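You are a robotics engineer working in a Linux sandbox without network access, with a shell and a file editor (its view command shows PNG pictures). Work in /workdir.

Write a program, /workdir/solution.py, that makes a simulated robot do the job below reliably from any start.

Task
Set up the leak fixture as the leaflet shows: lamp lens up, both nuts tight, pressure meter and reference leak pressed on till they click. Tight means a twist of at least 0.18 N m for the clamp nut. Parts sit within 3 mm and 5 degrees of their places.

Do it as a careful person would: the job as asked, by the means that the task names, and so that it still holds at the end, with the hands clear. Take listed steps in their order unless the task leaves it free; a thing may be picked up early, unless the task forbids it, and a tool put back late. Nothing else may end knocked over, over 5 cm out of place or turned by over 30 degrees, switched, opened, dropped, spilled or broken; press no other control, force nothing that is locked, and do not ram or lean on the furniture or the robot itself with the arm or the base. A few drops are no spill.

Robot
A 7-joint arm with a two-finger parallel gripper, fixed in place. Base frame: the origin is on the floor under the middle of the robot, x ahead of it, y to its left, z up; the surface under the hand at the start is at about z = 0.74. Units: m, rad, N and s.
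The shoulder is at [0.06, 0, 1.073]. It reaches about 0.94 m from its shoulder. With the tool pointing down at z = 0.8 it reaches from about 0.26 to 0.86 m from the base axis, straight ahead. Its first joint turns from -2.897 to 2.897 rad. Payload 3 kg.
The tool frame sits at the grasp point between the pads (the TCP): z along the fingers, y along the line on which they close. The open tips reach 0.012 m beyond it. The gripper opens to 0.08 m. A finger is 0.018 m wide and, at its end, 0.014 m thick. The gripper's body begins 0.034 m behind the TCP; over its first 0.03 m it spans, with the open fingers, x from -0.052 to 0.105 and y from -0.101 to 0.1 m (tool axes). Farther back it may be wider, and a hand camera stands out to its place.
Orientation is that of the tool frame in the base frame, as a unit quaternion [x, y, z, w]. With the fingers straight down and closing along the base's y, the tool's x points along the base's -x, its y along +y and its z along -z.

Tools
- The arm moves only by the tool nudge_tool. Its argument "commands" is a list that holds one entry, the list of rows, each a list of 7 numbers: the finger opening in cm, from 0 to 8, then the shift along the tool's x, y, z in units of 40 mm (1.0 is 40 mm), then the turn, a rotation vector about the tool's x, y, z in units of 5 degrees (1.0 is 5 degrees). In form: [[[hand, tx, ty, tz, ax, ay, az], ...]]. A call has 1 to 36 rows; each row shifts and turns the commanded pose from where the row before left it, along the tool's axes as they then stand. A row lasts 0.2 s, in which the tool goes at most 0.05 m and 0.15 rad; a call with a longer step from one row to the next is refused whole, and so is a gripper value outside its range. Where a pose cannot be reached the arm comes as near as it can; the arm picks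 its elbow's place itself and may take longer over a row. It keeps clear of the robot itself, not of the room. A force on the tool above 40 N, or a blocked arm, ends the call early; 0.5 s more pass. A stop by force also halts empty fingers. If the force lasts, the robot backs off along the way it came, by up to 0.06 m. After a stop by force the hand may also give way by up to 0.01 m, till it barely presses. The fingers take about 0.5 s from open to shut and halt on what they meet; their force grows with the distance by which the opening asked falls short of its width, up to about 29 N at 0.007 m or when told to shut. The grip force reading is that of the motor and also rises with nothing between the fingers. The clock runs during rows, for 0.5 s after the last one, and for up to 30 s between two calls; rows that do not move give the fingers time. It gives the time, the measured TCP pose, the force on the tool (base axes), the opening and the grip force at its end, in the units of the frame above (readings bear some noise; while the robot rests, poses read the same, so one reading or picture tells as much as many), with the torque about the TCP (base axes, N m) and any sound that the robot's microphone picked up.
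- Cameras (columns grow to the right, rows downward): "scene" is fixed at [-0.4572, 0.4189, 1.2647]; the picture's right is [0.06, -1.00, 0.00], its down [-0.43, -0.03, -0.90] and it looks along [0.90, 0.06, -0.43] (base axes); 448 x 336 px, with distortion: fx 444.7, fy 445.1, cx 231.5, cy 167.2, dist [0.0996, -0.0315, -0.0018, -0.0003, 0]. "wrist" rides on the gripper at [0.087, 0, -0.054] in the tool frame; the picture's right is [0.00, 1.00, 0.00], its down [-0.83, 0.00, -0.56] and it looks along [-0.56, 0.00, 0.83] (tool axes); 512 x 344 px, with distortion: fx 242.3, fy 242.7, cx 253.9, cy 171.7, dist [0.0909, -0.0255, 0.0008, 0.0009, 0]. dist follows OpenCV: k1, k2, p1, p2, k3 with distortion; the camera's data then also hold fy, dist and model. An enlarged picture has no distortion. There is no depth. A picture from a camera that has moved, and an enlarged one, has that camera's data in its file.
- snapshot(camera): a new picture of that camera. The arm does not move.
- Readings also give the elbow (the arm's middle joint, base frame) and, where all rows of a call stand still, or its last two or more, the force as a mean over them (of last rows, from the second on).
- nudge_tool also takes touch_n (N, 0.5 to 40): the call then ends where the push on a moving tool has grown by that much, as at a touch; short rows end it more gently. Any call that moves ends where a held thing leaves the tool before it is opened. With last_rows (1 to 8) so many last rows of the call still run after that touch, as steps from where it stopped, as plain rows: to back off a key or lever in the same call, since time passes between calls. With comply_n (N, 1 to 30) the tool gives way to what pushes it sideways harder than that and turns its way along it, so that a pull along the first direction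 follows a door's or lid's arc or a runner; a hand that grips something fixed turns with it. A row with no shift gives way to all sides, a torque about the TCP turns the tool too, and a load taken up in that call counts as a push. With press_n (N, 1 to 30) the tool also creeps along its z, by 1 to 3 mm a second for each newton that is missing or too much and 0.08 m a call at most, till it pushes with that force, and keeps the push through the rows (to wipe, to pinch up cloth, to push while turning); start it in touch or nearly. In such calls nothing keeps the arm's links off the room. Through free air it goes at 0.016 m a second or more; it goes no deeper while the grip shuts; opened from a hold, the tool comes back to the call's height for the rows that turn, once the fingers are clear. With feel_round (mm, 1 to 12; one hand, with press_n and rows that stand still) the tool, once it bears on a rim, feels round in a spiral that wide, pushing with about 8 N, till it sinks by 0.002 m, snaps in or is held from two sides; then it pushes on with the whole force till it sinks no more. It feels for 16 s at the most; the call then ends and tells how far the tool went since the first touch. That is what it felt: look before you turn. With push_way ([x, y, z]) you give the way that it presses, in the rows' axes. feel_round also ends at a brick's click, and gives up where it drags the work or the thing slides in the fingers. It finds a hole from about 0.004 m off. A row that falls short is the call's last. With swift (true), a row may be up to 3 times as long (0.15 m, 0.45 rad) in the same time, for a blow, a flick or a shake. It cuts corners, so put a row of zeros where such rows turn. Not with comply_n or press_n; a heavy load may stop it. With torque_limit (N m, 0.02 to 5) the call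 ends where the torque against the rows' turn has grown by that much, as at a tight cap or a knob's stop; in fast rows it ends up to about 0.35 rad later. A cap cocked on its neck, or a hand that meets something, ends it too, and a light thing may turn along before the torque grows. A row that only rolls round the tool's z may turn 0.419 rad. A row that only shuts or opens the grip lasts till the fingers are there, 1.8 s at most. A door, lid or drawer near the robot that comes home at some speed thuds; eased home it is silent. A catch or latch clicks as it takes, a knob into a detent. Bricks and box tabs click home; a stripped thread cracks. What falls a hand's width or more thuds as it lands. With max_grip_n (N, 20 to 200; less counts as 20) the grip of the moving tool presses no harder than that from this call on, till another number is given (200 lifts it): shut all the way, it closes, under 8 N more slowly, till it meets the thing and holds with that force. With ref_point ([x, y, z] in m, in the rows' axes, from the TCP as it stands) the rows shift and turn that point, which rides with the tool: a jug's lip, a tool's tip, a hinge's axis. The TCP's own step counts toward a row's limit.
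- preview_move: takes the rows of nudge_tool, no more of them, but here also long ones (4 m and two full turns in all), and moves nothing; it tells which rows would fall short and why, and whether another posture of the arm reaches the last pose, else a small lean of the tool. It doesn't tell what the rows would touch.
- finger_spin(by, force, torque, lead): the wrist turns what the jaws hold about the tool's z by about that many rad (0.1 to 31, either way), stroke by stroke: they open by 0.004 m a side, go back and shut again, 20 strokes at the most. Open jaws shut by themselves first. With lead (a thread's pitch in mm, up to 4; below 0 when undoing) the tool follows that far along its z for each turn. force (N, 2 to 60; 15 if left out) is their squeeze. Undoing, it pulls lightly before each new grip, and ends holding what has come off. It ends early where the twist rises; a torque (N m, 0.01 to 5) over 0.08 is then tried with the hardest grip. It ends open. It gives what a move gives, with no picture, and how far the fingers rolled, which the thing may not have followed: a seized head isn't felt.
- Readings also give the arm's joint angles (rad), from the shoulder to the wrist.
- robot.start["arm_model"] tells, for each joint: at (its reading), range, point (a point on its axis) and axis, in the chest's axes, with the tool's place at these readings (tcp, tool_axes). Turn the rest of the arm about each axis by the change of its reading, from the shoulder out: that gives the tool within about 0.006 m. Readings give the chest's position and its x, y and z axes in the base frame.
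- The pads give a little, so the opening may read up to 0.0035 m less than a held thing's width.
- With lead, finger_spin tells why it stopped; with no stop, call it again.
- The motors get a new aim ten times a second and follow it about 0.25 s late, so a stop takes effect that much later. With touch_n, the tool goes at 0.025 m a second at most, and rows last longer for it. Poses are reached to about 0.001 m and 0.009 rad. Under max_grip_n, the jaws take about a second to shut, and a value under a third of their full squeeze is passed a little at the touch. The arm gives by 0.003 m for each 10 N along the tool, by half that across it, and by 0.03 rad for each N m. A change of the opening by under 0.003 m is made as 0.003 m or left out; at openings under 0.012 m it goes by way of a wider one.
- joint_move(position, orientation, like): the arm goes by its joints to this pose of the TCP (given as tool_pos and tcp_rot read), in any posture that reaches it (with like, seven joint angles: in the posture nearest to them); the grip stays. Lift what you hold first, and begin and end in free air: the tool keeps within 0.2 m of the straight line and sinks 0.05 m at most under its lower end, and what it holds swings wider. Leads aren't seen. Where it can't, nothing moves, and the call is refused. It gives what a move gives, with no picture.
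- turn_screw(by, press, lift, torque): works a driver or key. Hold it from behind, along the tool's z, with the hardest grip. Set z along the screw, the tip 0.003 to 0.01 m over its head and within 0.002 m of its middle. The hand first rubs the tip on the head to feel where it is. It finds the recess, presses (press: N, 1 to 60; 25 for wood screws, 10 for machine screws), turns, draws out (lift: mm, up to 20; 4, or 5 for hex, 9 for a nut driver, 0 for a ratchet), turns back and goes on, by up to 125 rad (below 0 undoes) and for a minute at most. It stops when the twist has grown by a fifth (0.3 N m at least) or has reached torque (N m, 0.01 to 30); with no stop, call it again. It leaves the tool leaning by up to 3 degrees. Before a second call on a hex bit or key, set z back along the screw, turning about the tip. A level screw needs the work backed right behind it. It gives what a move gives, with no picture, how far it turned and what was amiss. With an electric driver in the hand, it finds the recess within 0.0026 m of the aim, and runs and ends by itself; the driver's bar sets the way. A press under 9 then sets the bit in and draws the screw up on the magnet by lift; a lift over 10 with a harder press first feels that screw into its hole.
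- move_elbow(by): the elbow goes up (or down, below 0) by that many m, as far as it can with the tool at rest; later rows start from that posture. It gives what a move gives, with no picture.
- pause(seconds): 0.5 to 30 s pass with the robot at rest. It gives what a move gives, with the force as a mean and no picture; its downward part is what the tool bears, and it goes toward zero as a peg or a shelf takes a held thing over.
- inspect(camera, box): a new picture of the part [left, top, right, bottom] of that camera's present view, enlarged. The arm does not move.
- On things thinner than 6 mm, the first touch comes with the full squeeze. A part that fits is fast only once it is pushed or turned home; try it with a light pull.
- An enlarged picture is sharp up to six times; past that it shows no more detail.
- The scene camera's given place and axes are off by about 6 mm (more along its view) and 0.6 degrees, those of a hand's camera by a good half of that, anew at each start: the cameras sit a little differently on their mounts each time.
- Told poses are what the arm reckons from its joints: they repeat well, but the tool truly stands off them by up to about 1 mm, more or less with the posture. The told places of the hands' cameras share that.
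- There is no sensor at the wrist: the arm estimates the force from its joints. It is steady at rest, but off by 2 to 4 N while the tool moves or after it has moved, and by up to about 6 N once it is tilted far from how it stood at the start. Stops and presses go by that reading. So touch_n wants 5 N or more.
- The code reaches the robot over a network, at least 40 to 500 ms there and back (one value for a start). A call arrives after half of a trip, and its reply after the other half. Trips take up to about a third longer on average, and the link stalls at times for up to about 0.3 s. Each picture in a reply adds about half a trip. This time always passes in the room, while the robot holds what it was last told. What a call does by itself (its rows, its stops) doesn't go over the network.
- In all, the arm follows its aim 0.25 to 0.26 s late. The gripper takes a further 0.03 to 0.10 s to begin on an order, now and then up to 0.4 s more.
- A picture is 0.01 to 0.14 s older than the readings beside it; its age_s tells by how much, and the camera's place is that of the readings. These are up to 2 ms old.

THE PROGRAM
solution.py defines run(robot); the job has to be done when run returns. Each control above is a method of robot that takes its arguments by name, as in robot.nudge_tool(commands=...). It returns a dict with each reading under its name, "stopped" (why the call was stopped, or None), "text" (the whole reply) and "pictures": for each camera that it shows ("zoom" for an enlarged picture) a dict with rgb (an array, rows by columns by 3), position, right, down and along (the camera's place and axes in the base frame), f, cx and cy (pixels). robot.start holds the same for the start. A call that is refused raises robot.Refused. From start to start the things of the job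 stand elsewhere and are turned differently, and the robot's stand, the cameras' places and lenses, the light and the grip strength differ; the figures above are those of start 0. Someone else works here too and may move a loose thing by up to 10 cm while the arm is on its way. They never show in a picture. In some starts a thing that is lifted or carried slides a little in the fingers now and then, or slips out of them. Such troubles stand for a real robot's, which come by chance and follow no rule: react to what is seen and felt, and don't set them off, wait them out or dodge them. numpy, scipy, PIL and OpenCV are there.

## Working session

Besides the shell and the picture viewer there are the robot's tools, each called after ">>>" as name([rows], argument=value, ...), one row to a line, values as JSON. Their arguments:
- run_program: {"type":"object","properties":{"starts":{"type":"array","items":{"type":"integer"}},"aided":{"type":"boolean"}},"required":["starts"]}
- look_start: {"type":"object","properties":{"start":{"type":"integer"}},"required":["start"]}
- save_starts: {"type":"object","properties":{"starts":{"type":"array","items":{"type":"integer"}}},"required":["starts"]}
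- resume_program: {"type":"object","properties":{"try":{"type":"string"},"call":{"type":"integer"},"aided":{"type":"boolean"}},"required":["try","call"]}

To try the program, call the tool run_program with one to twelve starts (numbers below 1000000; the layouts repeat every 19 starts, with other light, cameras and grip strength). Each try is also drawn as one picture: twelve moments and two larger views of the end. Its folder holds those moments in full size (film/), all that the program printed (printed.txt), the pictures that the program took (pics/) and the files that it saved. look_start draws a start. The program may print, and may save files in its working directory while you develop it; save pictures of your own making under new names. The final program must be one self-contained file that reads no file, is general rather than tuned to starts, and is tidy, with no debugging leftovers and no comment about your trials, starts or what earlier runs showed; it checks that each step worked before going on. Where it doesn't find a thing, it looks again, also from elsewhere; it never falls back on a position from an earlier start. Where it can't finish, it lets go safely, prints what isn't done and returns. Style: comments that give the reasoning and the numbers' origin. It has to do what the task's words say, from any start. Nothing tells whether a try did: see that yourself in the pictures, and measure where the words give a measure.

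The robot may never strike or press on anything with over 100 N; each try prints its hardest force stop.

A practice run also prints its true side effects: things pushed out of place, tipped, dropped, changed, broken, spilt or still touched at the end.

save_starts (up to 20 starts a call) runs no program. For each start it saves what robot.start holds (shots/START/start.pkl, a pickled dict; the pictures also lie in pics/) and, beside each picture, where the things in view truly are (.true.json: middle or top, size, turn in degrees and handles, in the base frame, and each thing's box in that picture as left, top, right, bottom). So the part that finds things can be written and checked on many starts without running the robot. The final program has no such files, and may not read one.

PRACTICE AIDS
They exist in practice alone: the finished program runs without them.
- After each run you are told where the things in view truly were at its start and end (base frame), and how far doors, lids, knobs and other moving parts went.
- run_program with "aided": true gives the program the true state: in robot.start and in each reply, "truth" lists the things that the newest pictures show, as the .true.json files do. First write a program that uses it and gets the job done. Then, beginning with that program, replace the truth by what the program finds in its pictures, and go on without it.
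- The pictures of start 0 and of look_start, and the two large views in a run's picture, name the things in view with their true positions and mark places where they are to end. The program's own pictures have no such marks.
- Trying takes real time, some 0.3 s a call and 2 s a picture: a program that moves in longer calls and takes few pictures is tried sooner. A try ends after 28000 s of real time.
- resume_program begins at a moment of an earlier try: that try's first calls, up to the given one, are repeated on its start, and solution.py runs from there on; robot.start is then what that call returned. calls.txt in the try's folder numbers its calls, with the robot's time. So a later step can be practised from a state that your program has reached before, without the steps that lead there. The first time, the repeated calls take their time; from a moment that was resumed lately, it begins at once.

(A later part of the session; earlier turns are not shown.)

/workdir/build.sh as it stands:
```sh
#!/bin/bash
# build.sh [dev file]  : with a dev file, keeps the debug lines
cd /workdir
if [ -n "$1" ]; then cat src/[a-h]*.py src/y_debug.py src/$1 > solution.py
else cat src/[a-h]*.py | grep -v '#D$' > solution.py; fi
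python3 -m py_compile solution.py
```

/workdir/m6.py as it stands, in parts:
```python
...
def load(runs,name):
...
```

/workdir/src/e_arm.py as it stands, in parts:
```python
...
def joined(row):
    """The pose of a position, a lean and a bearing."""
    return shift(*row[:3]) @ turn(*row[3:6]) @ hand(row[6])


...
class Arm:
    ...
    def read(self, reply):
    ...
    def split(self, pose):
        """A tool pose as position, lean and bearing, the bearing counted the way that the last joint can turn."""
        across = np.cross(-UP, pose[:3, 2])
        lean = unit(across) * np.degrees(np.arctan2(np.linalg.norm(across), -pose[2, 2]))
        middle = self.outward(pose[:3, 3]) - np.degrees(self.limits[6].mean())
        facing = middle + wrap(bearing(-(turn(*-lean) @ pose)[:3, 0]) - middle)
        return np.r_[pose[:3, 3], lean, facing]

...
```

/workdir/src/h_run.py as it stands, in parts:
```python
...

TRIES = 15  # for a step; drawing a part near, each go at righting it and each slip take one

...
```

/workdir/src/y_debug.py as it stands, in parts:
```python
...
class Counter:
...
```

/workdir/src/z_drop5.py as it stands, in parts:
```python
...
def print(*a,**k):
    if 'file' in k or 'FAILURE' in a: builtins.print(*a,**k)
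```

>>> run_program(starts=[200,201,202,203,205,206,207,208,209,210,211,212])

```text
start 200: the program ran to its end; ended at 745 s after 296 calls; force stops 0; side effects: none; picture: runs/084_start200/film.png
truly, at the start (base frame, m): nylon nest middle [0.62, 0.551, 0.758], turned -22.0 degrees; seal ring middle [0.421, 0.666, 0.755], turned 101.0 degrees; deck lamp middle [0.249, 0.578, 0.757], turned -25.0 degrees; test bell middle [0.391, 0.446, 0.755], turned 143.0 degrees; clamp bar middle [0.873, 0.092, 0.747], turned 11.0 degrees; pressure meter middle [0.552, 0.163, 0.759], turned 22.0 degrees; reference leak middle [0.727, 0.19, 0.751], turned 142.0 degrees; clamp nut middle [0.777, 0.363, 0.75], turned -99.0 degrees; clamp nut middle [0.705, 0.125, 0.75], turned -139.0 degrees
truly, at the end (base frame, m): nylon nest middle [0.612, 0.4, 0.778], turned -45.0 degrees; seal ring middle [0.612, 0.4, 0.788], turned -172.0 degrees; deck lamp middle [0.611, 0.401, 0.792], turned -86.0 degrees; test bell middle [0.611, 0.4, 0.806], turned 99.0 degrees; clamp bar middle [0.611, 0.4, 0.829], turned -45.0 degrees; pressure meter middle [0.518, 0.419, 0.788], turned -174.0 degrees; reference leak middle [0.631, 0.306, 0.79], turned -130.0 degrees; clamp nut middle [0.661, 0.35, 0.846], turned -130.0 degrees; clamp nut middle [0.562, 0.449, 0.846], turned -129.0 degrees
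The fixture is set up.
withdraw: the arm was stopped on its way

start 201: the program ran to its end; ended at 870 s after 311 calls; force stops 0; side effects: none; picture: runs/084_start201/film.png
truly, at the start (base frame, m): nylon nest middle [0.225, 0.494, 0.758], turned 98.0 degrees; seal ring middle [0.09, 0.712, 0.755], turned 146.0 degrees; deck lamp middle [-0.002, 0.774, 0.757], turned 79.0 degrees; test bell middle [0.077, 0.841, 0.755], turned 133.0 degrees; clamp bar middle [0.666, 0.467, 0.747], turned -140.0 degrees; pressure meter middle [0.455, 0.379, 0.759], turned -48.0 degrees; reference leak middle [0.542, 0.543, 0.751], turned 142.0 degrees; clamp nut middle [0.741, 0.441, 0.75], turned -24.0 degrees; clamp nut middle [0.416, 0.453, 0.75], turned 91.0 degrees
truly, at the end (base frame, m): nylon nest middle [0.364, 0.648, 0.778], turned 135.0 degrees; seal ring middle [0.364, 0.648, 0.788], turned -177.0 degrees; deck lamp middle [0.364, 0.647, 0.792], turned 77.0 degrees; test bell middle [0.364, 0.647, 0.806], turned 137.0 degrees; clamp bar middle [0.365, 0.647, 0.829], turned -45.0 degrees; pressure meter middle [0.271, 0.667, 0.788], turned 92.0 degrees; reference leak middle [0.384, 0.554, 0.79], turned -63.0 degrees; clamp nut middle [0.414, 0.598, 0.846], turned -12.0 degrees; clamp nut middle [0.315, 0.697, 0.846], turned 65.0 degrees
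fit the lamp: it slipped out of the fingers
The fixture is set up.

start 202: the program ran to its end; ended at 836 s after 327 calls; force stops 0; side effects: none; picture: runs/084_start202/film.png
truly, at the start (base frame, m): nylon nest middle [0.237, 0.509, 0.758], turned -103.0 degrees; seal ring middle [0.303, 0.826, 0.755], turned 138.0 degrees; deck lamp middle [0.416, 0.324, 0.757], turned 111.0 degrees; test bell middle [0.332, 0.619, 0.755], turned 64.0 degrees; clamp bar middle [0.672, 0.335, 0.747], turned 130.0 degrees; pressure meter middle [0.754, 0.398, 0.759], turned 131.0 degrees; reference leak middle [0.699, 0.512, 0.751], turned -12.0 degrees; clamp nut middle [0.627, 0.282, 0.75], turned 141.0 degrees; clamp nut middle [0.688, 0.436, 0.75], turned 68.0 degrees
truly, at the end (base frame, m): nylon nest middle [0.506, 0.506, 0.778], turned -45.0 degrees; seal ring middle [0.507, 0.505, 0.788], turned -22.0 degrees; deck lamp middle [0.507, 0.505, 0.792], turned 155.0 degrees; test bell middle [0.507, 0.506, 0.806], turned 76.0 degrees; clamp bar middle [0.506, 0.505, 0.829], turned -45.0 degrees; pressure meter middle [0.412, 0.525, 0.788], turned 158.0 degrees; reference leak middle [0.525, 0.412, 0.79], turned -17.0 degrees; clamp nut middle [0.456, 0.555, 0.846], turned 141.0 degrees; clamp nut middle [0.555, 0.456, 0.846], turned 67.0 degrees
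fit the seal ring: it does not sit right
The fixture is set up.

start 203: the program ran to its end; ended at 773 s after 322 calls; force stops 0; side effects: none; picture: runs/084_start203/film.png
truly, at the start (base frame, m): nylon nest middle [0.385, 0.378, 0.758], turned -163.0 degrees; seal ring middle [0.183, 0.633, 0.755], turned 170.0 degrees; deck lamp middle [0.402, 0.602, 0.757], turned -60.0 degrees; test bell middle [0.34, 0.773, 0.755], turned 47.0 degrees; clamp bar middle [0.848, 0.348, 0.747], turned -24.0 degrees; pressure meter middle [0.762, 0.151, 0.759], turned -147.0 degrees; reference leak middle [0.555, 0.137, 0.751], turned 177.0 degrees; clamp nut middle [0.428, 0.249, 0.75], turned -179.0 degrees; clamp nut middle [0.679, 0.195, 0.75], turned -75.0 degrees
truly, at the end (base frame, m): nylon nest middle [0.541, 0.47, 0.778], turned 135.0 degrees; seal ring middle [0.542, 0.471, 0.788], turned -172.0 degrees; deck lamp middle [0.542, 0.469, 0.792], turned -56.0 degrees; test bell middle [0.541, 0.47, 0.806], turned -29.0 degrees; clamp bar middle [0.54, 0.47, 0.829], turned 135.0 degrees; pressure meter middle [0.448, 0.49, 0.788], turned 25.0 degrees; reference leak middle [0.561, 0.377, 0.79], turned -43.0 degrees; clamp nut middle [0.59, 0.421, 0.846], turned 167.0 degrees; clamp nut middle [0.491, 0.52, 0.846], turned -68.0 degrees
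The fixture is set up.

start 205: the program ran to its end; ended at 1479 s after 605 calls; force stops 0; side effects: none; picture: runs/084_start205/film.png
truly, at the start (base frame, m): nylon nest middle [0.53, 0.605, 0.758], turned 0.0 degrees; seal ring middle [0.362, 0.757, 0.755], turned 98.0 degrees; deck lamp middle [0.759, 0.364, 0.757], turned -156.0 degrees; test bell middle [0.424, 0.669, 0.755], turned 158.0 degrees; clamp bar middle [0.753, 0.143, 0.747], turned 60.0 degrees; pressure meter middle [0.736, 0.272, 0.759], turned 158.0 degrees; reference leak middle [0.855, 0.256, 0.751], turned 72.0 degrees; clamp nut middle [0.718, 0.454, 0.75], turned -169.0 degrees; clamp nut middle [0.481, 0.347, 0.75], turned -3.0 degrees
truly, at the end (base frame, m): nylon nest middle [0.577, 0.435, 0.778], turned -45.0 degrees; seal ring middle [0.577, 0.436, 0.788], turned 114.0 degrees; deck lamp middle [0.576, 0.435, 0.792], turned 177.0 degrees; test bell middle [0.576, 0.435, 0.806], turned 105.0 degrees; clamp bar middle [0.576, 0.435, 0.829], turned -45.0 degrees; pressure meter middle [0.483, 0.455, 0.788], turned -28.0 degrees; reference leak middle [0.596, 0.342, 0.79], turned 127.0 degrees; clamp nut middle [0.626, 0.385, 0.846], turned -29.0 degrees; clamp nut middle [0.527, 0.484, 0.846], turned -30.0 degrees
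fit the seal ring: the fingers did not shut on it
fit the seal ring: it has to be taken another way
fit the pressure meter: it slipped out of the fingers
fit the pressure meter: it slipped out of the fingers
fit the pressure meter: it slipped out of the fingers
fit the reference leak: it slipped out of the fingers
fit the reference leak: it slipped out of the fingers
fit the reference leak: it sits badly in the fingers
fit the reference leak: it slipped out of the fingers
fit the reference leak: it slipped out of the fingers
fit the reference leak: it is not where it was
fit the reference leak: it has to be taken another way
fit the reference leak: it slipped out of the fingers
The fixture is set up.

start 206: the program ran to its end; ended at 893 s after 305 calls; force stops 0; side effects: none; picture: runs/084_start206/film.png
truly, at the start (base frame, m): nylon nest middle [0.455, 0.556, 0.758], turned -160.0 degrees; seal ring middle [0.367, 0.665, 0.755], turned 136.0 degrees; deck lamp middle [0.434, 0.35, 0.757], turned -44.0 degrees; test bell middle [0.726, 0.484, 0.755], turned 148.0 degrees; clamp bar middle [0.826, 0.362, 0.747], turned -33.0 degrees; pressure meter middle [0.849, 0.165, 0.759], turned 169.0 degrees; reference leak middle [0.744, 0.238, 0.751], turned 56.0 degrees; clamp nut middle [0.658, 0.221, 0.75], turned 128.0 degrees; clamp nut middle [0.683, 0.049, 0.75], turned 120.0 degrees
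truly, at the end (base frame, m): nylon nest middle [0.611, 0.4, 0.778], turned 136.0 degrees; seal ring middle [0.611, 0.4, 0.788], turned 83.0 degrees; deck lamp middle [0.611, 0.399, 0.792], turned -80.0 degrees; test bell middle [0.611, 0.4, 0.806], turned 143.0 degrees; clamp bar middle [0.612, 0.399, 0.829], turned -45.0 degrees; pressure meter middle [0.518, 0.419, 0.788], turned -164.0 degrees; reference leak middle [0.631, 0.306, 0.79], turned -19.0 degrees; clamp nut middle [0.661, 0.35, 0.846], turned 83.0 degrees; clamp nut middle [0.562, 0.449, 0.846], turned 133.0 degrees
The fixture is set up.

start 207: the program ran to its end; ended at 842 s after 315 calls; force stops 0; side effects: none; picture: runs/084_start207/film.png
truly, at the start (base frame, m): nylon nest middle [0.374, 0.587, 0.758], turned -168.0 degrees; seal ring middle [0.387, 0.732, 0.755], turned 105.0 degrees; deck lamp middle [0.523, 0.62, 0.757], turned 59.0 degrees; test bell middle [0.158, 0.629, 0.755], turned -67.0 degrees; clamp bar middle [0.485, 0.219, 0.747], turned 173.0 degrees; pressure meter middle [0.462, 0.36, 0.759], turned 145.0 degrees; reference leak middle [0.76, 0.413, 0.751], turned -19.0 degrees; clamp nut middle [0.664, 0.523, 0.75], turned 81.0 degrees; clamp nut middle [0.74, 0.263, 0.75], turned -49.0 degrees
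truly, at the end (base frame, m): nylon nest middle [0.541, 0.471, 0.778], turned 135.0 degrees; seal ring middle [0.542, 0.471, 0.788], turned -172.0 degrees; deck lamp middle [0.542, 0.47, 0.792], turned 95.0 degrees; test bell middle [0.541, 0.471, 0.806], turned -135.0 degrees; clamp bar middle [0.541, 0.471, 0.829], turned 135.0 degrees; pressure meter middle [0.448, 0.49, 0.788], turned -77.0 degrees; reference leak middle [0.561, 0.377, 0.79], turned 72.0 degrees; clamp nut middle [0.59, 0.421, 0.846], turned -114.0 degrees; clamp nut middle [0.491, 0.52, 0.846], turned -45.0 degrees
fit the reference leak: it slipped out of the fingers
The fixture is set up.

start 208: the program ran to its end; ended at 902 s after 294 calls; force stops 0; side effects: none; picture: runs/084_start208/film.png
truly, at the start (base frame, m): nylon nest middle [0.413, 0.63, 0.758], turned -141.0 degrees; seal ring middle [0.362, 0.726, 0.755], turned 169.0 degrees; deck lamp middle [0.534, 0.578, 0.757], turned -4.0 degrees; test bell middle [0.344, 0.492, 0.755], turned -43.0 degrees; clamp bar middle [0.86, 0.35, 0.747], turned 129.0 degrees; pressure meter middle [0.692, 0.468, 0.759], turned 31.0 degrees; reference leak middle [0.709, 0.188, 0.751], turned 24.0 degrees; clamp nut middle [0.53, 0.126, 0.75], turned -129.0 degrees; clamp nut middle [0.826, 0.22, 0.75], turned -48.0 degrees
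truly, at the end (base frame, m): nylon nest middle [0.576, 0.436, 0.778], turned 135.0 degrees; seal ring middle [0.576, 0.436, 0.788], turned 77.0 degrees; deck lamp middle [0.576, 0.436, 0.792], turned -49.0 degrees; test bell middle [0.576, 0.435, 0.806], turned -96.0 degrees; clamp bar middle [0.577, 0.434, 0.829], turned -45.0 degrees; pressure meter middle [0.483, 0.455, 0.788], turned 18.0 degrees; reference leak middle [0.596, 0.342, 0.79], turned -40.0 degrees; clamp nut middle [0.527, 0.484, 0.846], turned -124.0 degrees; clamp nut middle [0.626, 0.385, 0.846], turned -67.0 degrees
The fixture is set up.

start 209: the program ran to its end; ended at 802 s after 299 calls; force stops 0; side effects: none; picture: runs/084_start209/film.png
truly, at the start (base frame, m): nylon nest middle [0.302, 0.602, 0.758], turned 61.0 degrees; seal ring middle [0.233, 0.748, 0.755], turned 157.0 degrees; deck lamp middle [0.132, 0.661, 0.757], turned 36.0 degrees; test bell middle [0.455, 0.704, 0.755], turned -133.0 degrees; clamp bar middle [0.805, 0.28, 0.747], turned 77.0 degrees; pressure meter middle [0.607, 0.147, 0.759], turned 138.0 degrees; reference leak middle [0.595, 0.336, 0.751], turned 59.0 degrees; clamp nut middle [0.644, 0.577, 0.75], turned 132.0 degrees; clamp nut middle [0.697, 0.521, 0.75], turned -71.0 degrees
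truly, at the end (base frame, m): nylon nest middle [0.506, 0.506, 0.778], turned -45.0 degrees; seal ring middle [0.506, 0.506, 0.788], turned -180.0 degrees; deck lamp middle [0.507, 0.505, 0.792], turned 39.0 degrees; test bell middle [0.506, 0.505, 0.806], turned -98.0 degrees; clamp bar middle [0.505, 0.506, 0.829], turned -44.0 degrees; pressure meter middle [0.412, 0.525, 0.788], turned -58.0 degrees; reference leak middle [0.525, 0.412, 0.79], turned -18.0 degrees; clamp nut middle [0.555, 0.456, 0.846], turned 82.0 degrees; clamp nut middle [0.456, 0.555, 0.846], turned -81.0 degrees
The fixture is set up.

start 210: the program ran to its end; ended at 865 s after 331 calls; force stops 0; side effects: none; picture: runs/084_start210/film.png
truly, at the start (base frame, m): nylon nest middle [0.365, 0.572, 0.758], turned -93.0 degrees; seal ring middle [0.214, 0.558, 0.755], turned 172.0 degrees; deck lamp middle [0.383, 0.462, 0.757], turned -45.0 degrees; test bell middle [0.455, 0.7, 0.755], turned -66.0 degrees; clamp bar middle [0.66, 0.292, 0.747], turned 33.0 degrees; pressure meter middle [0.715, 0.448, 0.759], turned 133.0 degrees; reference leak middle [0.773, 0.263, 0.751], turned 22.0 degrees; clamp nut middle [0.912, 0.25, 0.75], turned -119.0 degrees; clamp nut middle [0.831, 0.242, 0.75], turned 118.0 degrees
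truly, at the end (base frame, m): nylon nest middle [0.576, 0.435, 0.778], turned -45.0 degrees; seal ring middle [0.576, 0.436, 0.788], turned 81.0 degrees; deck lamp middle [0.575, 0.435, 0.792], turned -97.0 degrees; test bell middle [0.576, 0.435, 0.806], turned -143.0 degrees; clamp bar middle [0.577, 0.435, 0.829], turned -45.0 degrees; pressure meter middle [0.483, 0.455, 0.788], turned 136.0 degrees; reference leak middle [0.596, 0.342, 0.79], turned -18.0 degrees; clamp nut middle [0.626, 0.385, 0.846], turned 119.0 degrees; clamp nut middle [0.527, 0.484, 0.846], turned 118.0 degrees
The fixture is set up.

start 211: the program ran to its end; ended at 796 s after 303 calls; force stops 0; side effects: none; picture: runs/084_start211/film.png
truly, at the start (base frame, m): nylon nest middle [0.439, 0.74, 0.758], turned -106.0 degrees; seal ring middle [0.22, 0.755, 0.755], turned 120.0 degrees; deck lamp middle [0.575, 0.58, 0.757], turned -23.0 degrees; test bell middle [0.256, 0.633, 0.755], turned 107.0 degrees; clamp bar middle [0.755, 0.149, 0.747], turned -99.0 degrees; pressure meter middle [0.429, 0.411, 0.759], turned -124.0 degrees; reference leak middle [0.674, 0.501, 0.751], turned 40.0 degrees; clamp nut middle [0.584, 0.362, 0.75], turned 74.0 degrees; clamp nut middle [0.567, 0.293, 0.75], turned 139.0 degrees
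truly, at the end (base frame, m): nylon nest middle [0.506, 0.506, 0.778], turned -45.0 degrees; seal ring middle [0.506, 0.506, 0.788], turned -172.0 degrees; deck lamp middle [0.506, 0.505, 0.792], turned 12.0 degrees; test bell middle [0.506, 0.505, 0.806], turned 119.0 degrees; clamp bar middle [0.506, 0.505, 0.829], turned -45.0 degrees; pressure meter middle [0.412, 0.525, 0.788], turned 8.0 degrees; reference leak middle [0.525, 0.412, 0.79], turned -18.0 degrees; clamp nut middle [0.555, 0.456, 0.846], turned 121.0 degrees; clamp nut middle [0.456, 0.555, 0.846], turned 135.0 degrees
The fixture is set up.

start 212: the program ran to its end; ended at 786 s after 284 calls; force stops 0; side effects: none; picture: runs/084_start212/film.png
truly, at the start (base frame, m): nylon nest middle [0.435, 0.562, 0.758], turned 105.0 degrees; seal ring middle [0.341, 0.476, 0.755], turned 159.0 degrees; deck lamp middle [0.638, 0.524, 0.757], turned 95.0 degrees; test bell middle [0.342, 0.7, 0.755], turned -1.0 degrees; clamp bar middle [0.448, 0.191, 0.747], turned -113.0 degrees; pressure meter middle [0.708, 0.251, 0.759], turned -64.0 degrees; reference leak middle [0.776, 0.021, 0.751], turned 136.0 degrees; clamp nut middle [0.695, 0.471, 0.75], turned -168.0 degrees; clamp nut middle [0.779, 0.228, 0.75], turned 172.0 degrees; seal rest middle [0.341, 0.476, 0.746], turned 69.0 degrees
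truly, at the end (base frame, m): nylon nest middle [0.612, 0.399, 0.778], turned 135.0 degrees; seal ring middle [0.612, 0.4, 0.788], turned 84.0 degrees; deck lamp middle [0.611, 0.399, 0.792], turned 83.0 degrees; test bell middle [0.612, 0.398, 0.806], turned -62.0 degrees; clamp bar middle [0.612, 0.399, 0.829], turned 135.0 degrees; pressure meter middle [0.518, 0.419, 0.788], turned 131.0 degrees; reference leak middle [0.631, 0.306, 0.79], turned -39.0 degrees; clamp nut middle [0.661, 0.35, 0.846], turned 5.0 degrees; clamp nut middle [0.562, 0.449, 0.846], turned 169.0 degrees
The fixture is set up.
```

View /workdir/runs/084_start201/film.png

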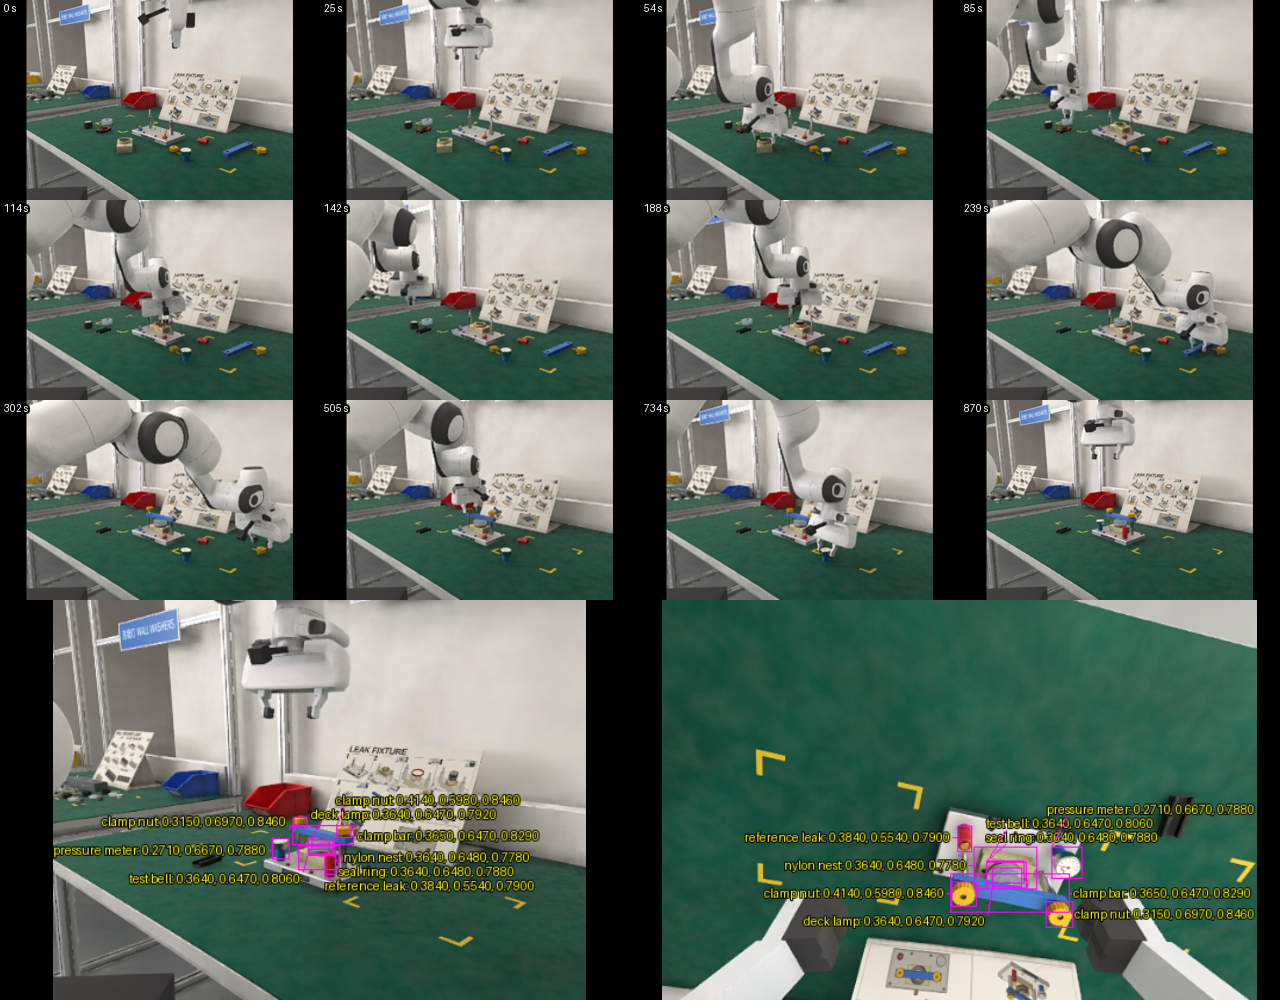

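View /workdir/runs/084_start205/film.png

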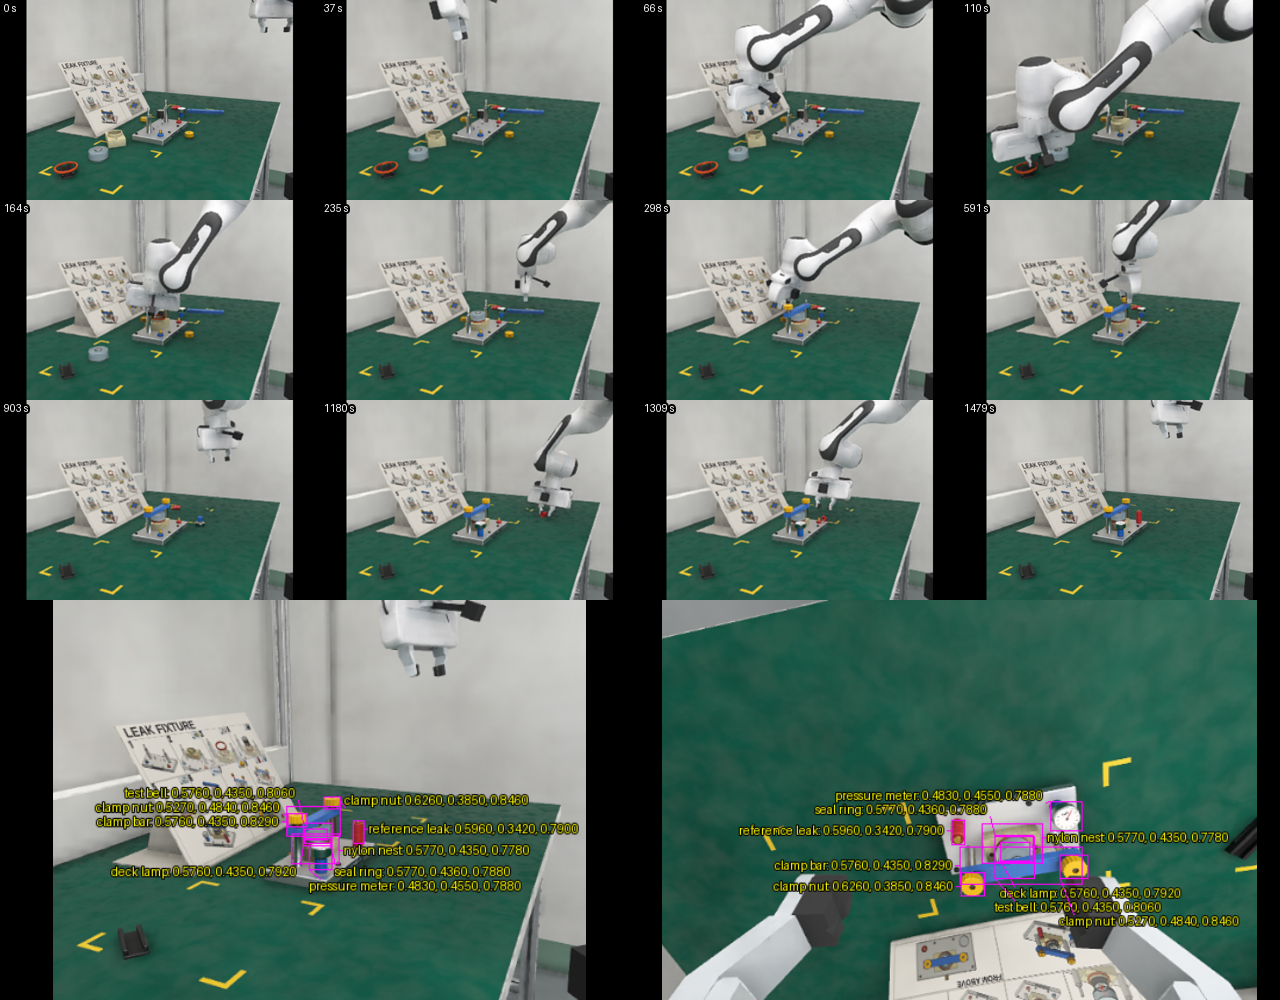

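View /workdir/runs/084_start200/film.png

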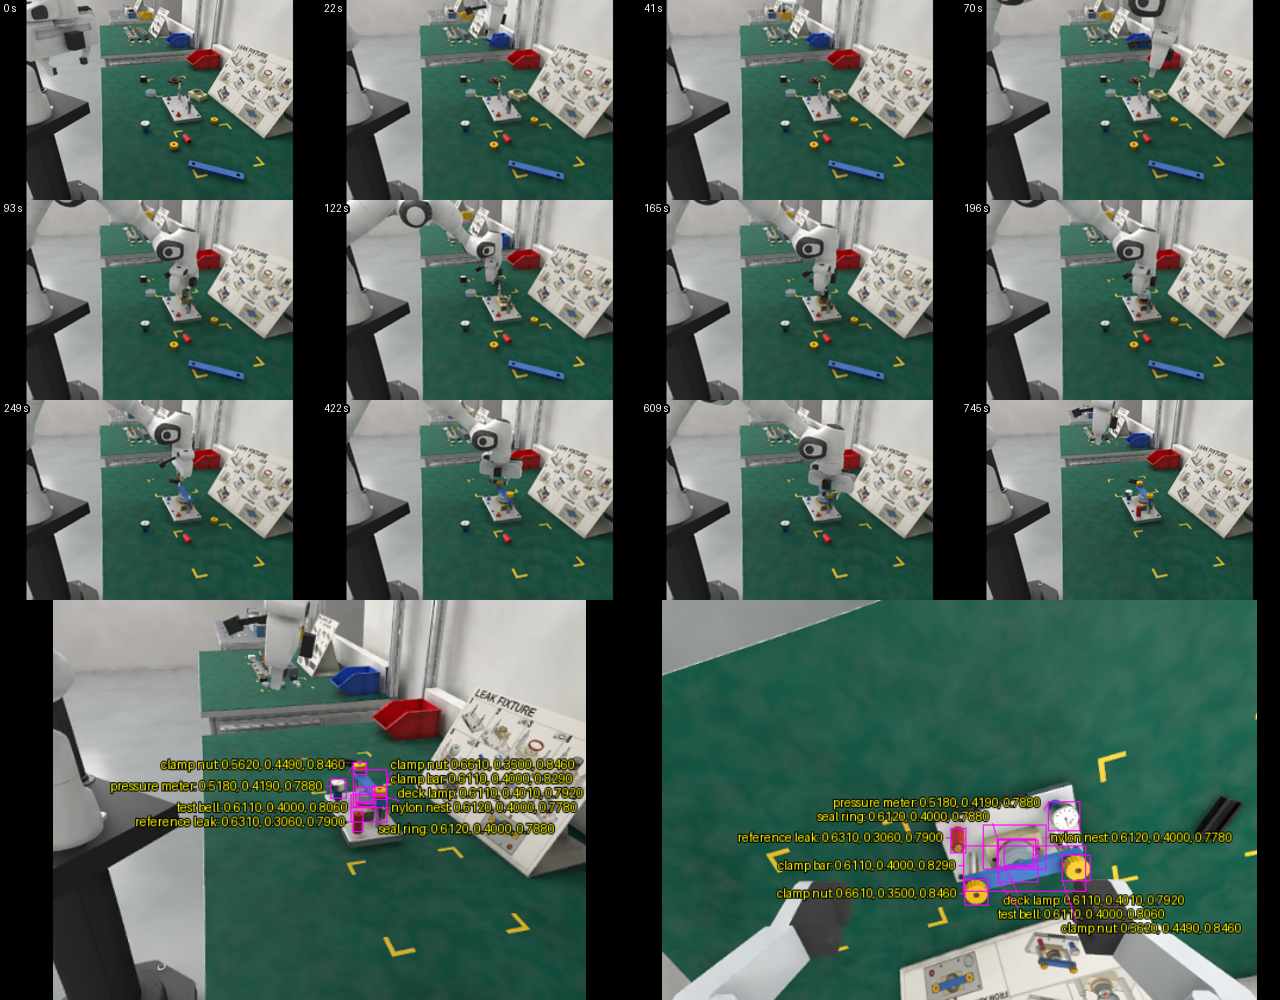

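```bash
cd /workdir && cat tmp/multi.py; ls runs/084_start201/pics | wc -l; ls runs/084_start201/pics | head -8; ls runs/084_start201/pics | grep png | tr '\n' ' ' | cut -c1-1800; echo; tail -8 runs/084_start200/calls.txt
```

```text
# multi.py scale ncols RUN:i RUN:i ...
exec(open('/workdir/off.py').read())
k=float(sys.argv[1]);nc=int(sys.argv[2]);ims=[];C={}
for a in sys.argv[3:]:
    r,i=a.split(':')
    if r not in C: C={r:pickle.load(open(f'/workdir/runs/{r}/log.pkl','rb'))['fits']}
    f=C[r][int(i)];im=overlay(unpack(f['p']),globals()[f['outline']] if f['outline'] else None,f['pose'],k)
    cv2.putText(im,f"{a} {f['score']:.2f}",(3,14),0,.45,(255,255,0));ims.append(im)
h=max(i.shape[0] for i in ims);w=max(i.shape[1] for i in ims);nr=-(-len(ims)//nc);o=np.zeros((nr*h,nc*w,3),np.uint8)
for j,i in enumerate(ims): o[j//nc*h:j//nc*h+i.shape[0],j%nc*w:j%nc*w+i.shape[1]]=i
cv2.imwrite('/workdir/tmp/a.png',o[...,::-1])
278
000_scene.json
000_scene.png
000_wrist.json
000_wrist.png
001_zoom.json
001_zoom.png
003_zoom.json
003_zoom.png
000_scene.png 000_wrist.png 001_zoom.png 003_zoom.png 004_zoom.png 005_zoom.png 007_zoom.png 009_zoom.png 010_zoom.png 011_zoom.png 013_zoom.png 014_zoom.png 015_zoom.png 017_zoom.png 018_zoom.png 019_zoom.png 021_zoom.png 024_zoom.png 027_zoom.png 028_zoom.png 029_zoom.png 032_zoom.png 033_zoom.png 037_zoom.png 040_zoom.png 043_zoom.png 044_zoom.png 046_zoom.png 049_zoom.png 054_zoom.png 057_zoom.png 058_zoom.png 060_zoom.png 063_zoom.png 071_zoom.png 074_zoom.png 075_zoom.png 077_zoom.png 079_zoom.png 086_zoom.png 089_zoom.png 090_zoom.png 094_zoom.png 098_zoom.png 104_zoom.png 106_zoom.png 109_zoom.png 110_zoom.png 113_zoom.png 114_zoom.png 117_zoom.png 121_zoom.png 123_zoom.png 124_zoom.png 127_zoom.png 129_zoom.png 134_zoom.png 136_zoom.png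 138_zoom.png 141_zoom.png 145_zoom.png 148_zoom.png 149_zoom.png 151_zoom.png 153_zoom.png 158_zoom.png 160_zoom.png 161_zoom.png 164_zoom.png 168_zoom.png 170_zoom.png 171_zoom.png 173_zoom.png 176_zoom.png 180_zoom.png 182_zoom.png 183_zoom.png 187_zoom.png 190_zoom.png 192_zoom.png 193_zoom.png 195_zoom.png 198_zoom.png 202_zoom.png 204_zoom.png 205_zoom.png 206_zoom.png 210_zoom.png 214_zoom.png 216_zoom.png 217_zoom.png 220_zoom.png 222_zoom.png 226_zoom.png 228_zoom.png 230_zoom.png 233_zoom.png 235_zoom.png 238_zoom.png 241_zoom.png 244_zoom.png 249_zoom.png 251_zoom.png 253_zoom.png 256_zoom.png 259_zoom.png 262_zoom.png 265_zoom.png 267_zoom.png 270_zoom.png 273_zoom.png 275_zoom.png 277_zoom.png 280_zoom.png 281_zoom.png 284_zoom.png 289_zoom.png 292_zoom.png 293_zoom.png 295_zoom.png 297_zoom.png 299_zoom.png 304_zoom.png 309_zoom.png 310_zoom.png 313_zoom.png 317_zoom.png 319_zoom.png 320_zoom.png 326_zoom.png 328_zoom.png 329_zoom.png 333_zoom.png 336_zoom.png 342_zoom.png 343_zoom.png 345_zoom.png 347_zoom.png 353_

289 733.7 s nudge_tool
290 735.3 s nudge_tool
291 736.5 s move_elbow
292 738.0 s nudge_tool
293 739.0 s nudge_tool
294 739.8 s nudge_tool
295 743.9 s joint_move
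296 745.1 s nudge_tool
```

```bash
cd /workdir && cat > tmp/sheet.py <<'EOF'
import sys,cv2,numpy as np,glob,os
run,a,b,nc,k=sys.argv[1],int(sys.argv[2]),int(sys.argv[3]),int(sys.argv[4]),float(sys.argv[5])
ims=[]
T={int(l.split()[0]):l.split()[1] for l in open(f'runs/{run}/calls.txt') if l[0].isdigit()}
for f in sorted(glob.glob(f'runs/{run}/pics/*_zoom.png')):
    n=int(os.path.basename(f)[:3])
    if a<=n<=b:
        im=cv2.resize(cv2.imread(f),(int(512*k),int(344*k)),interpolation=cv2.INTER_AREA)
        cv2.putText(im,f'{n} {T.get(n)}s',(2,12),0,.4,(0,255,255));ims.append(im)
h,w=ims[0].shape[:2];nr=-(-len(ims)//nc);o=np.zeros((nr*h,nc*w,3),np.uint8)
for j,i in enumerate(ims): o[j//nc*h:j//nc*h+h,j%nc*w:j%nc*w+w]=i
cv2.imwrite(sys.argv[6],o);print(len(ims))
EOF
python3 tmp/sheet.py 084_start201 74 114 5 0.5 tmp/s201.png; grep -n "pause" runs/084_start205/calls.txt | tr '\n' ';'; python3 tmp/sheet.py 084_start205 250 420 9 0.33 tmp/s205a.png; python3 tmp/sheet.py 084_start205 421 605 9 0.33 tmp/s205b.png
```

```text
15
257:257 794.9 s pause;317:317 898.1 s pause;382:382 1008.5 s pause;450:450 1154.2 s pause;466:466 1191.5 s pause;499:499 1245.0 s pause;514:514 1279.4 s pause;573:573 1423.0 s pause;64
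72
```

View /workdir/tmp/s201.png

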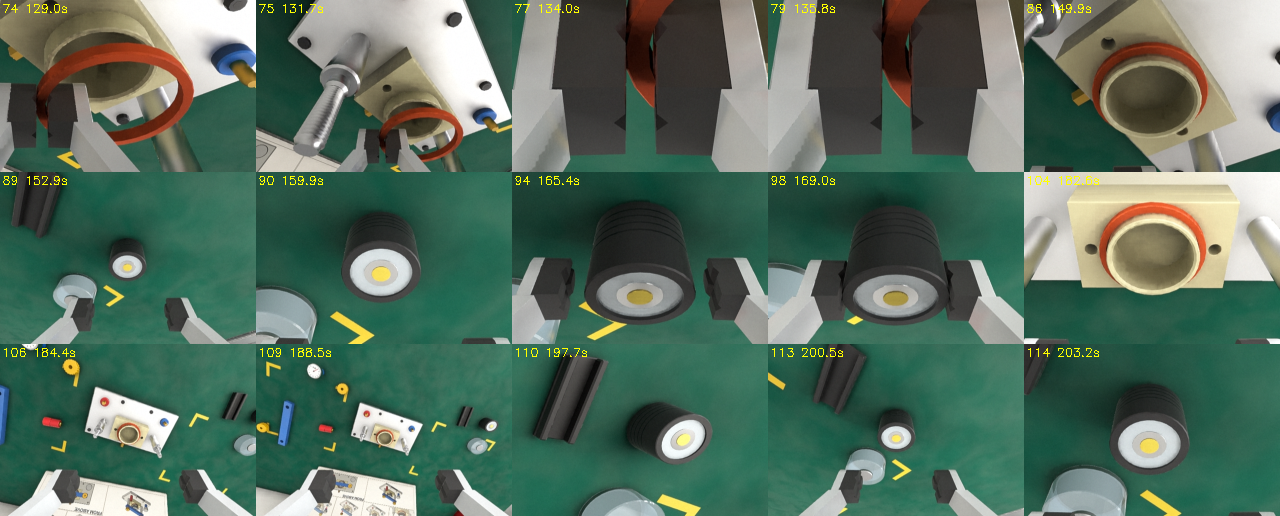

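View /workdir/tmp/s205a.png

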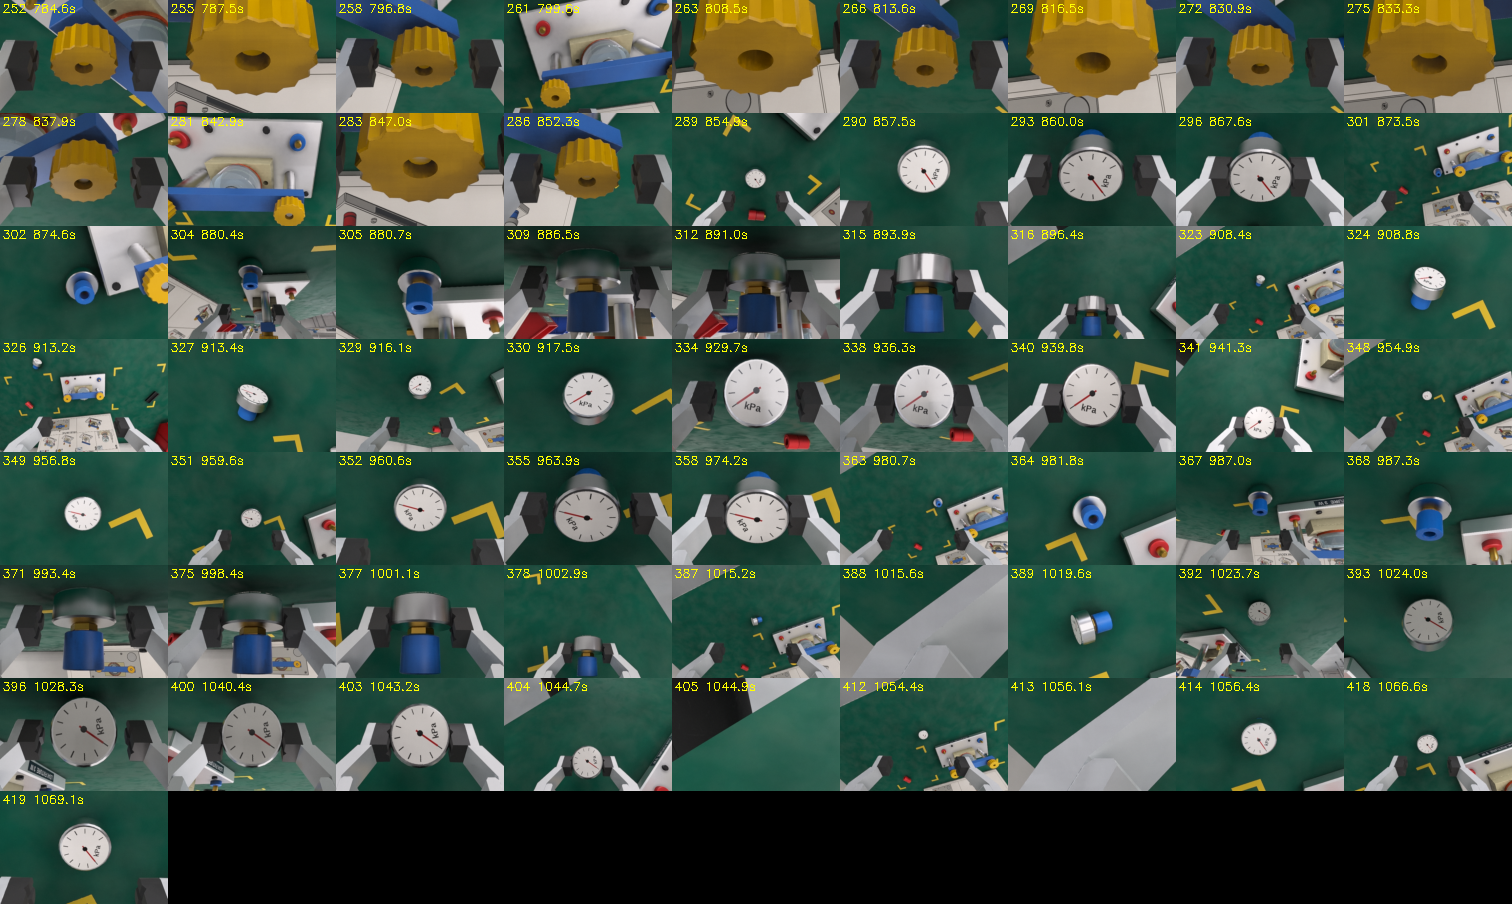

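View /workdir/tmp/s205b.png

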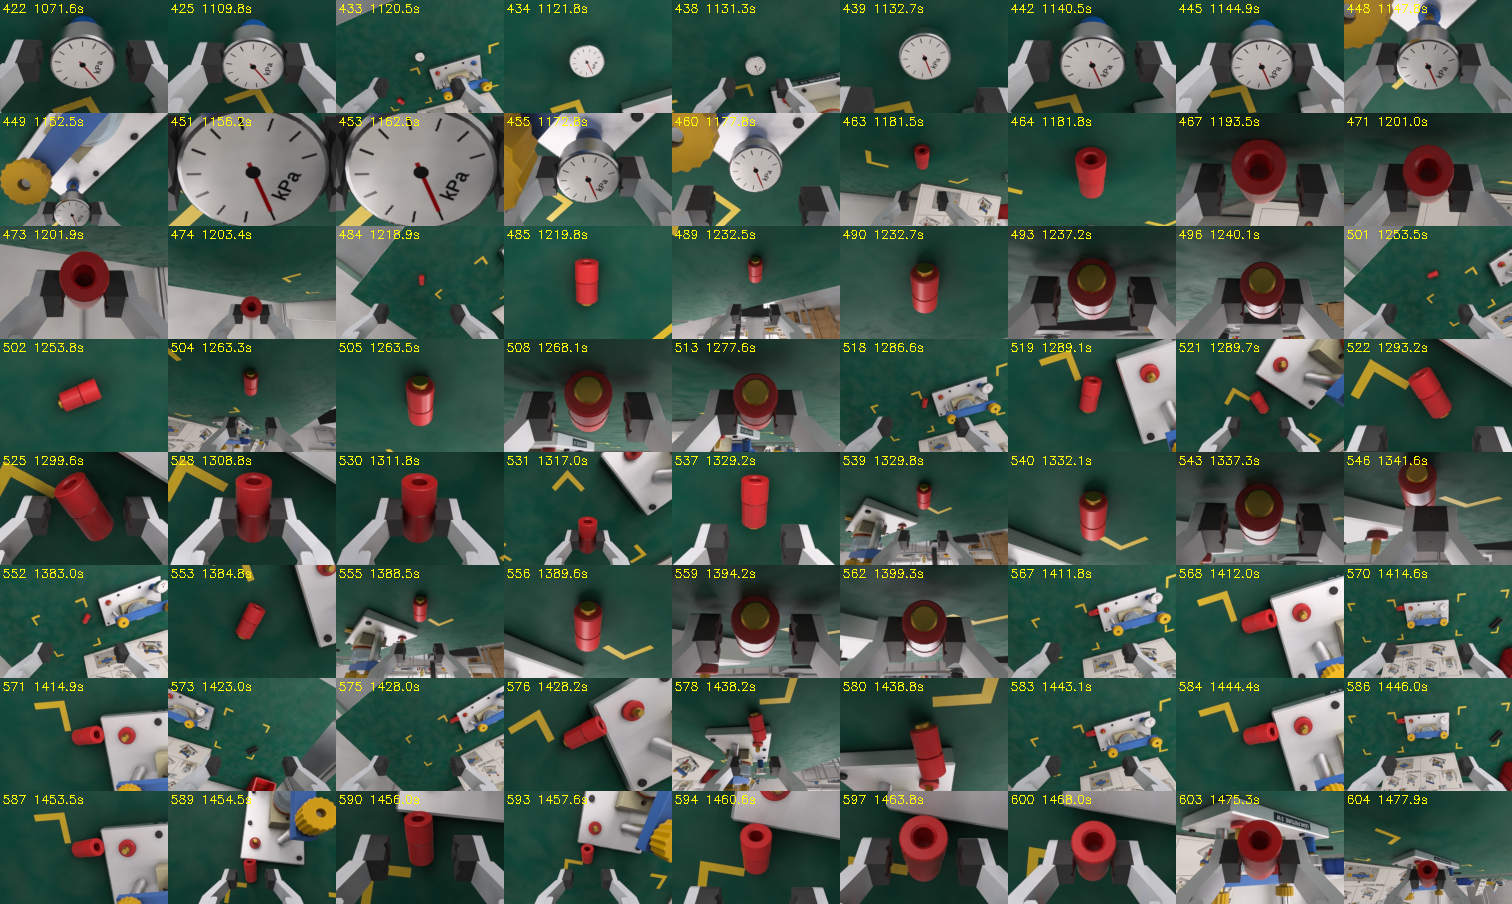

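```bash
cd /workdir && python3 - <<'EOF'
import glob,collections,re
per=collections.Counter();part=collections.Counter();mx=[]
for f in sorted(glob.glob('runs/0[4-8]*_start*/printed.txt')):
    r=f.split('/')[1]
    if r[:3] not in ('047','052','061','065','067','068','069','078','079','080','081','083','084'): continue
    t=open(f).read()
    s=re.findall(r'fit the ([a-z ]+): it slipped',t)
    per[len(s)]+=1
    for p in s: part[p]+=1
    if len(s)>=3: mx.append((r,s))
print(sorted(per.items()));print(part)
for m in mx: print(m)
EOF
ls runs/084_start205/pics | tail -4; sed -n '250,260p;310,318p;376,383p' runs/084_start205/calls.txt | tr '\n' ';'
```

```text
[(0, 108), (1, 31), (2, 8), (3, 7), (4, 1), (8, 1)]
Counter({'reference leak': 24, 'pressure meter': 18, 'nest': 11, 'nut on the red side': 7, 'bar': 6, 'nut on the blue side': 5, 'lamp': 4, 'bell': 4, 'seal ring': 1})
('047_start62', ['nest', 'nest', 'reference leak'])
('061_start81', ['bar', 'pressure meter', 'pressure meter'])
('061_start86', ['nest', 'bell', 'nut on the red side'])
('065_start95', ['seal ring', 'reference leak', 'reference leak'])
('068_start125', ['nut on the blue side', 'pressure meter', 'pressure meter', 'pressure meter'])
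('068_start126', ['nest', 'lamp', 'pressure meter'])
('069_start139', ['bar', 'bar', 'reference leak'])
('078_start142', ['nest', 'pressure meter', 'pressure meter'])
('084_start205', ['pressure meter', 'pressure meter', 'pressure meter', 'reference leak', 'reference leak', 'reference leak', 'reference leak', 'reference leak'])
648_zoom.json
648_zoom.png
652_zoom.json
652_zoom.png
250 781.8 s nudge_tool;251 784.3 s nudge_tool;252 784.6 s inspect;253 785.9 s nudge_tool;254 787.2 s nudge_tool;255 787.5 s inspect;256 793.0 s nudge_tool;257 794.9 s pause;258 796.8 s nudge_tool;259 798.9 s nudge_tool;260 799.2 s inspect;310 888.2 s nudge_tool;311 890.7 s nudge_tool;312 891.0 s inspect;313 892.3 s nudge_tool;314 893.6 s nudge_tool;315 893.9 s inspect;316 896.4 s nudge_tool;317 898.1 s pause;318 900.1 s nudge_tool;376 1000.9 s nudge_tool;377 1001.1 s inspect;378 1002.9 s nudge_tool;379 1004.2 s nudge_tool;380 1004.5 s inspect;381 1006.8 s nudge_tool;382 1008.5 s pause;383 1010.4 s nudge_tool;
```

```bash
cd /workdir && cat > tmp/lampsheet.py <<'EOF'
# for each run: the pictures that look at the nest's middle from close by; keep the last one that shows the bare lamp's chip
import sys,cv2,numpy as np,glob,json,re,os
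ims=[]
P={200:(.612,.4),201:(.364,.648),202:(.506,.506),203:(.541,.47),205:(.577,.435),206:(.611,.4),207:(.541,.471),208:(.576,.436),209:(.506,.506),210:(.576,.435),211:(.506,.506),212:(.612,.399)}
for s,(x,y) in P.items():
    best=None
    for f in sorted(glob.glob(f'runs/084_start{s}/pics/*_zoom.json')):
        d=json.load(open(f)); p=np.array([x,y,0.8086])-np.array(d['position'])
        z=p@np.array(d['along'])
        if not 0.05<z<0.2: continue
        u=d['cx']+d['f']*(p@np.array(d['right']))/z; v=d['cy']+d['f']*(p@np.array(d['down']))/z
        im=cv2.imread(f[:-4]+'png')
        if 30<u<im.shape[1]-30 and 30<v<im.shape[0]-30:
            h=cv2.cvtColor(im[int(v)-25:int(v)+25,int(u)-25:int(u)+25],cv2.COLOR_BGR2HSV)
            yel=((h[...,0]>18)&(h[...,0]<35)&(h[...,1]>130)&(h[...,2]>120)).mean()
            if 0.08<yel<0.7 and int(os.path.basename(f)[:3])<175: best=(f,im)
    im=cv2.resize(best[1],(256,172)) if best else np.zeros((172,256,3),np.uint8)
    cv2.putText(im,f'{s} {os.path.basename(best[0])[:3] if best else None}',(2,14),0,.5,(0,255,255));ims.append(im)
cv2.imwrite('tmp/a.png',np.vstack([np.hstack(ims[k:k+4]) for k in (0,4,8)]))
EOF
python3 tmp/lampsheet.py
```

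```text
(no output)
```

View /workdir/tmp/a.png

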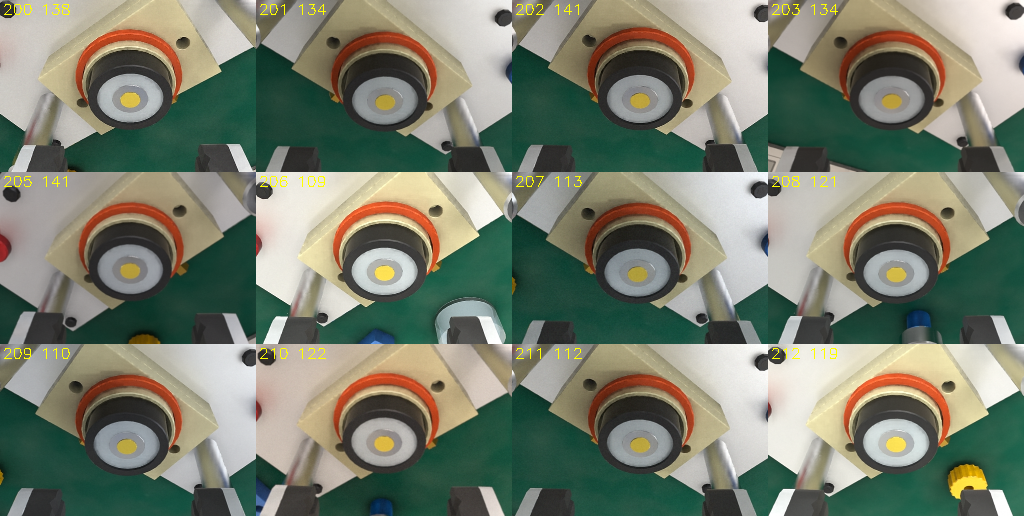

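```bash
cd /workdir && cp solution.py tmp/solution_084.py && sed -i 's/^TRIES = 15  #/TRIES = 25  #/' src/h_run.py && ./build.sh && diff tmp/solution_084.py solution.py
```

```text
2056c2056
< TRIES = 15  # for a step; drawing a part near, each go at righting it and each slip take one
---
> TRIES = 25  # for a step; drawing a part near, each go at righting it and each slip take one
```

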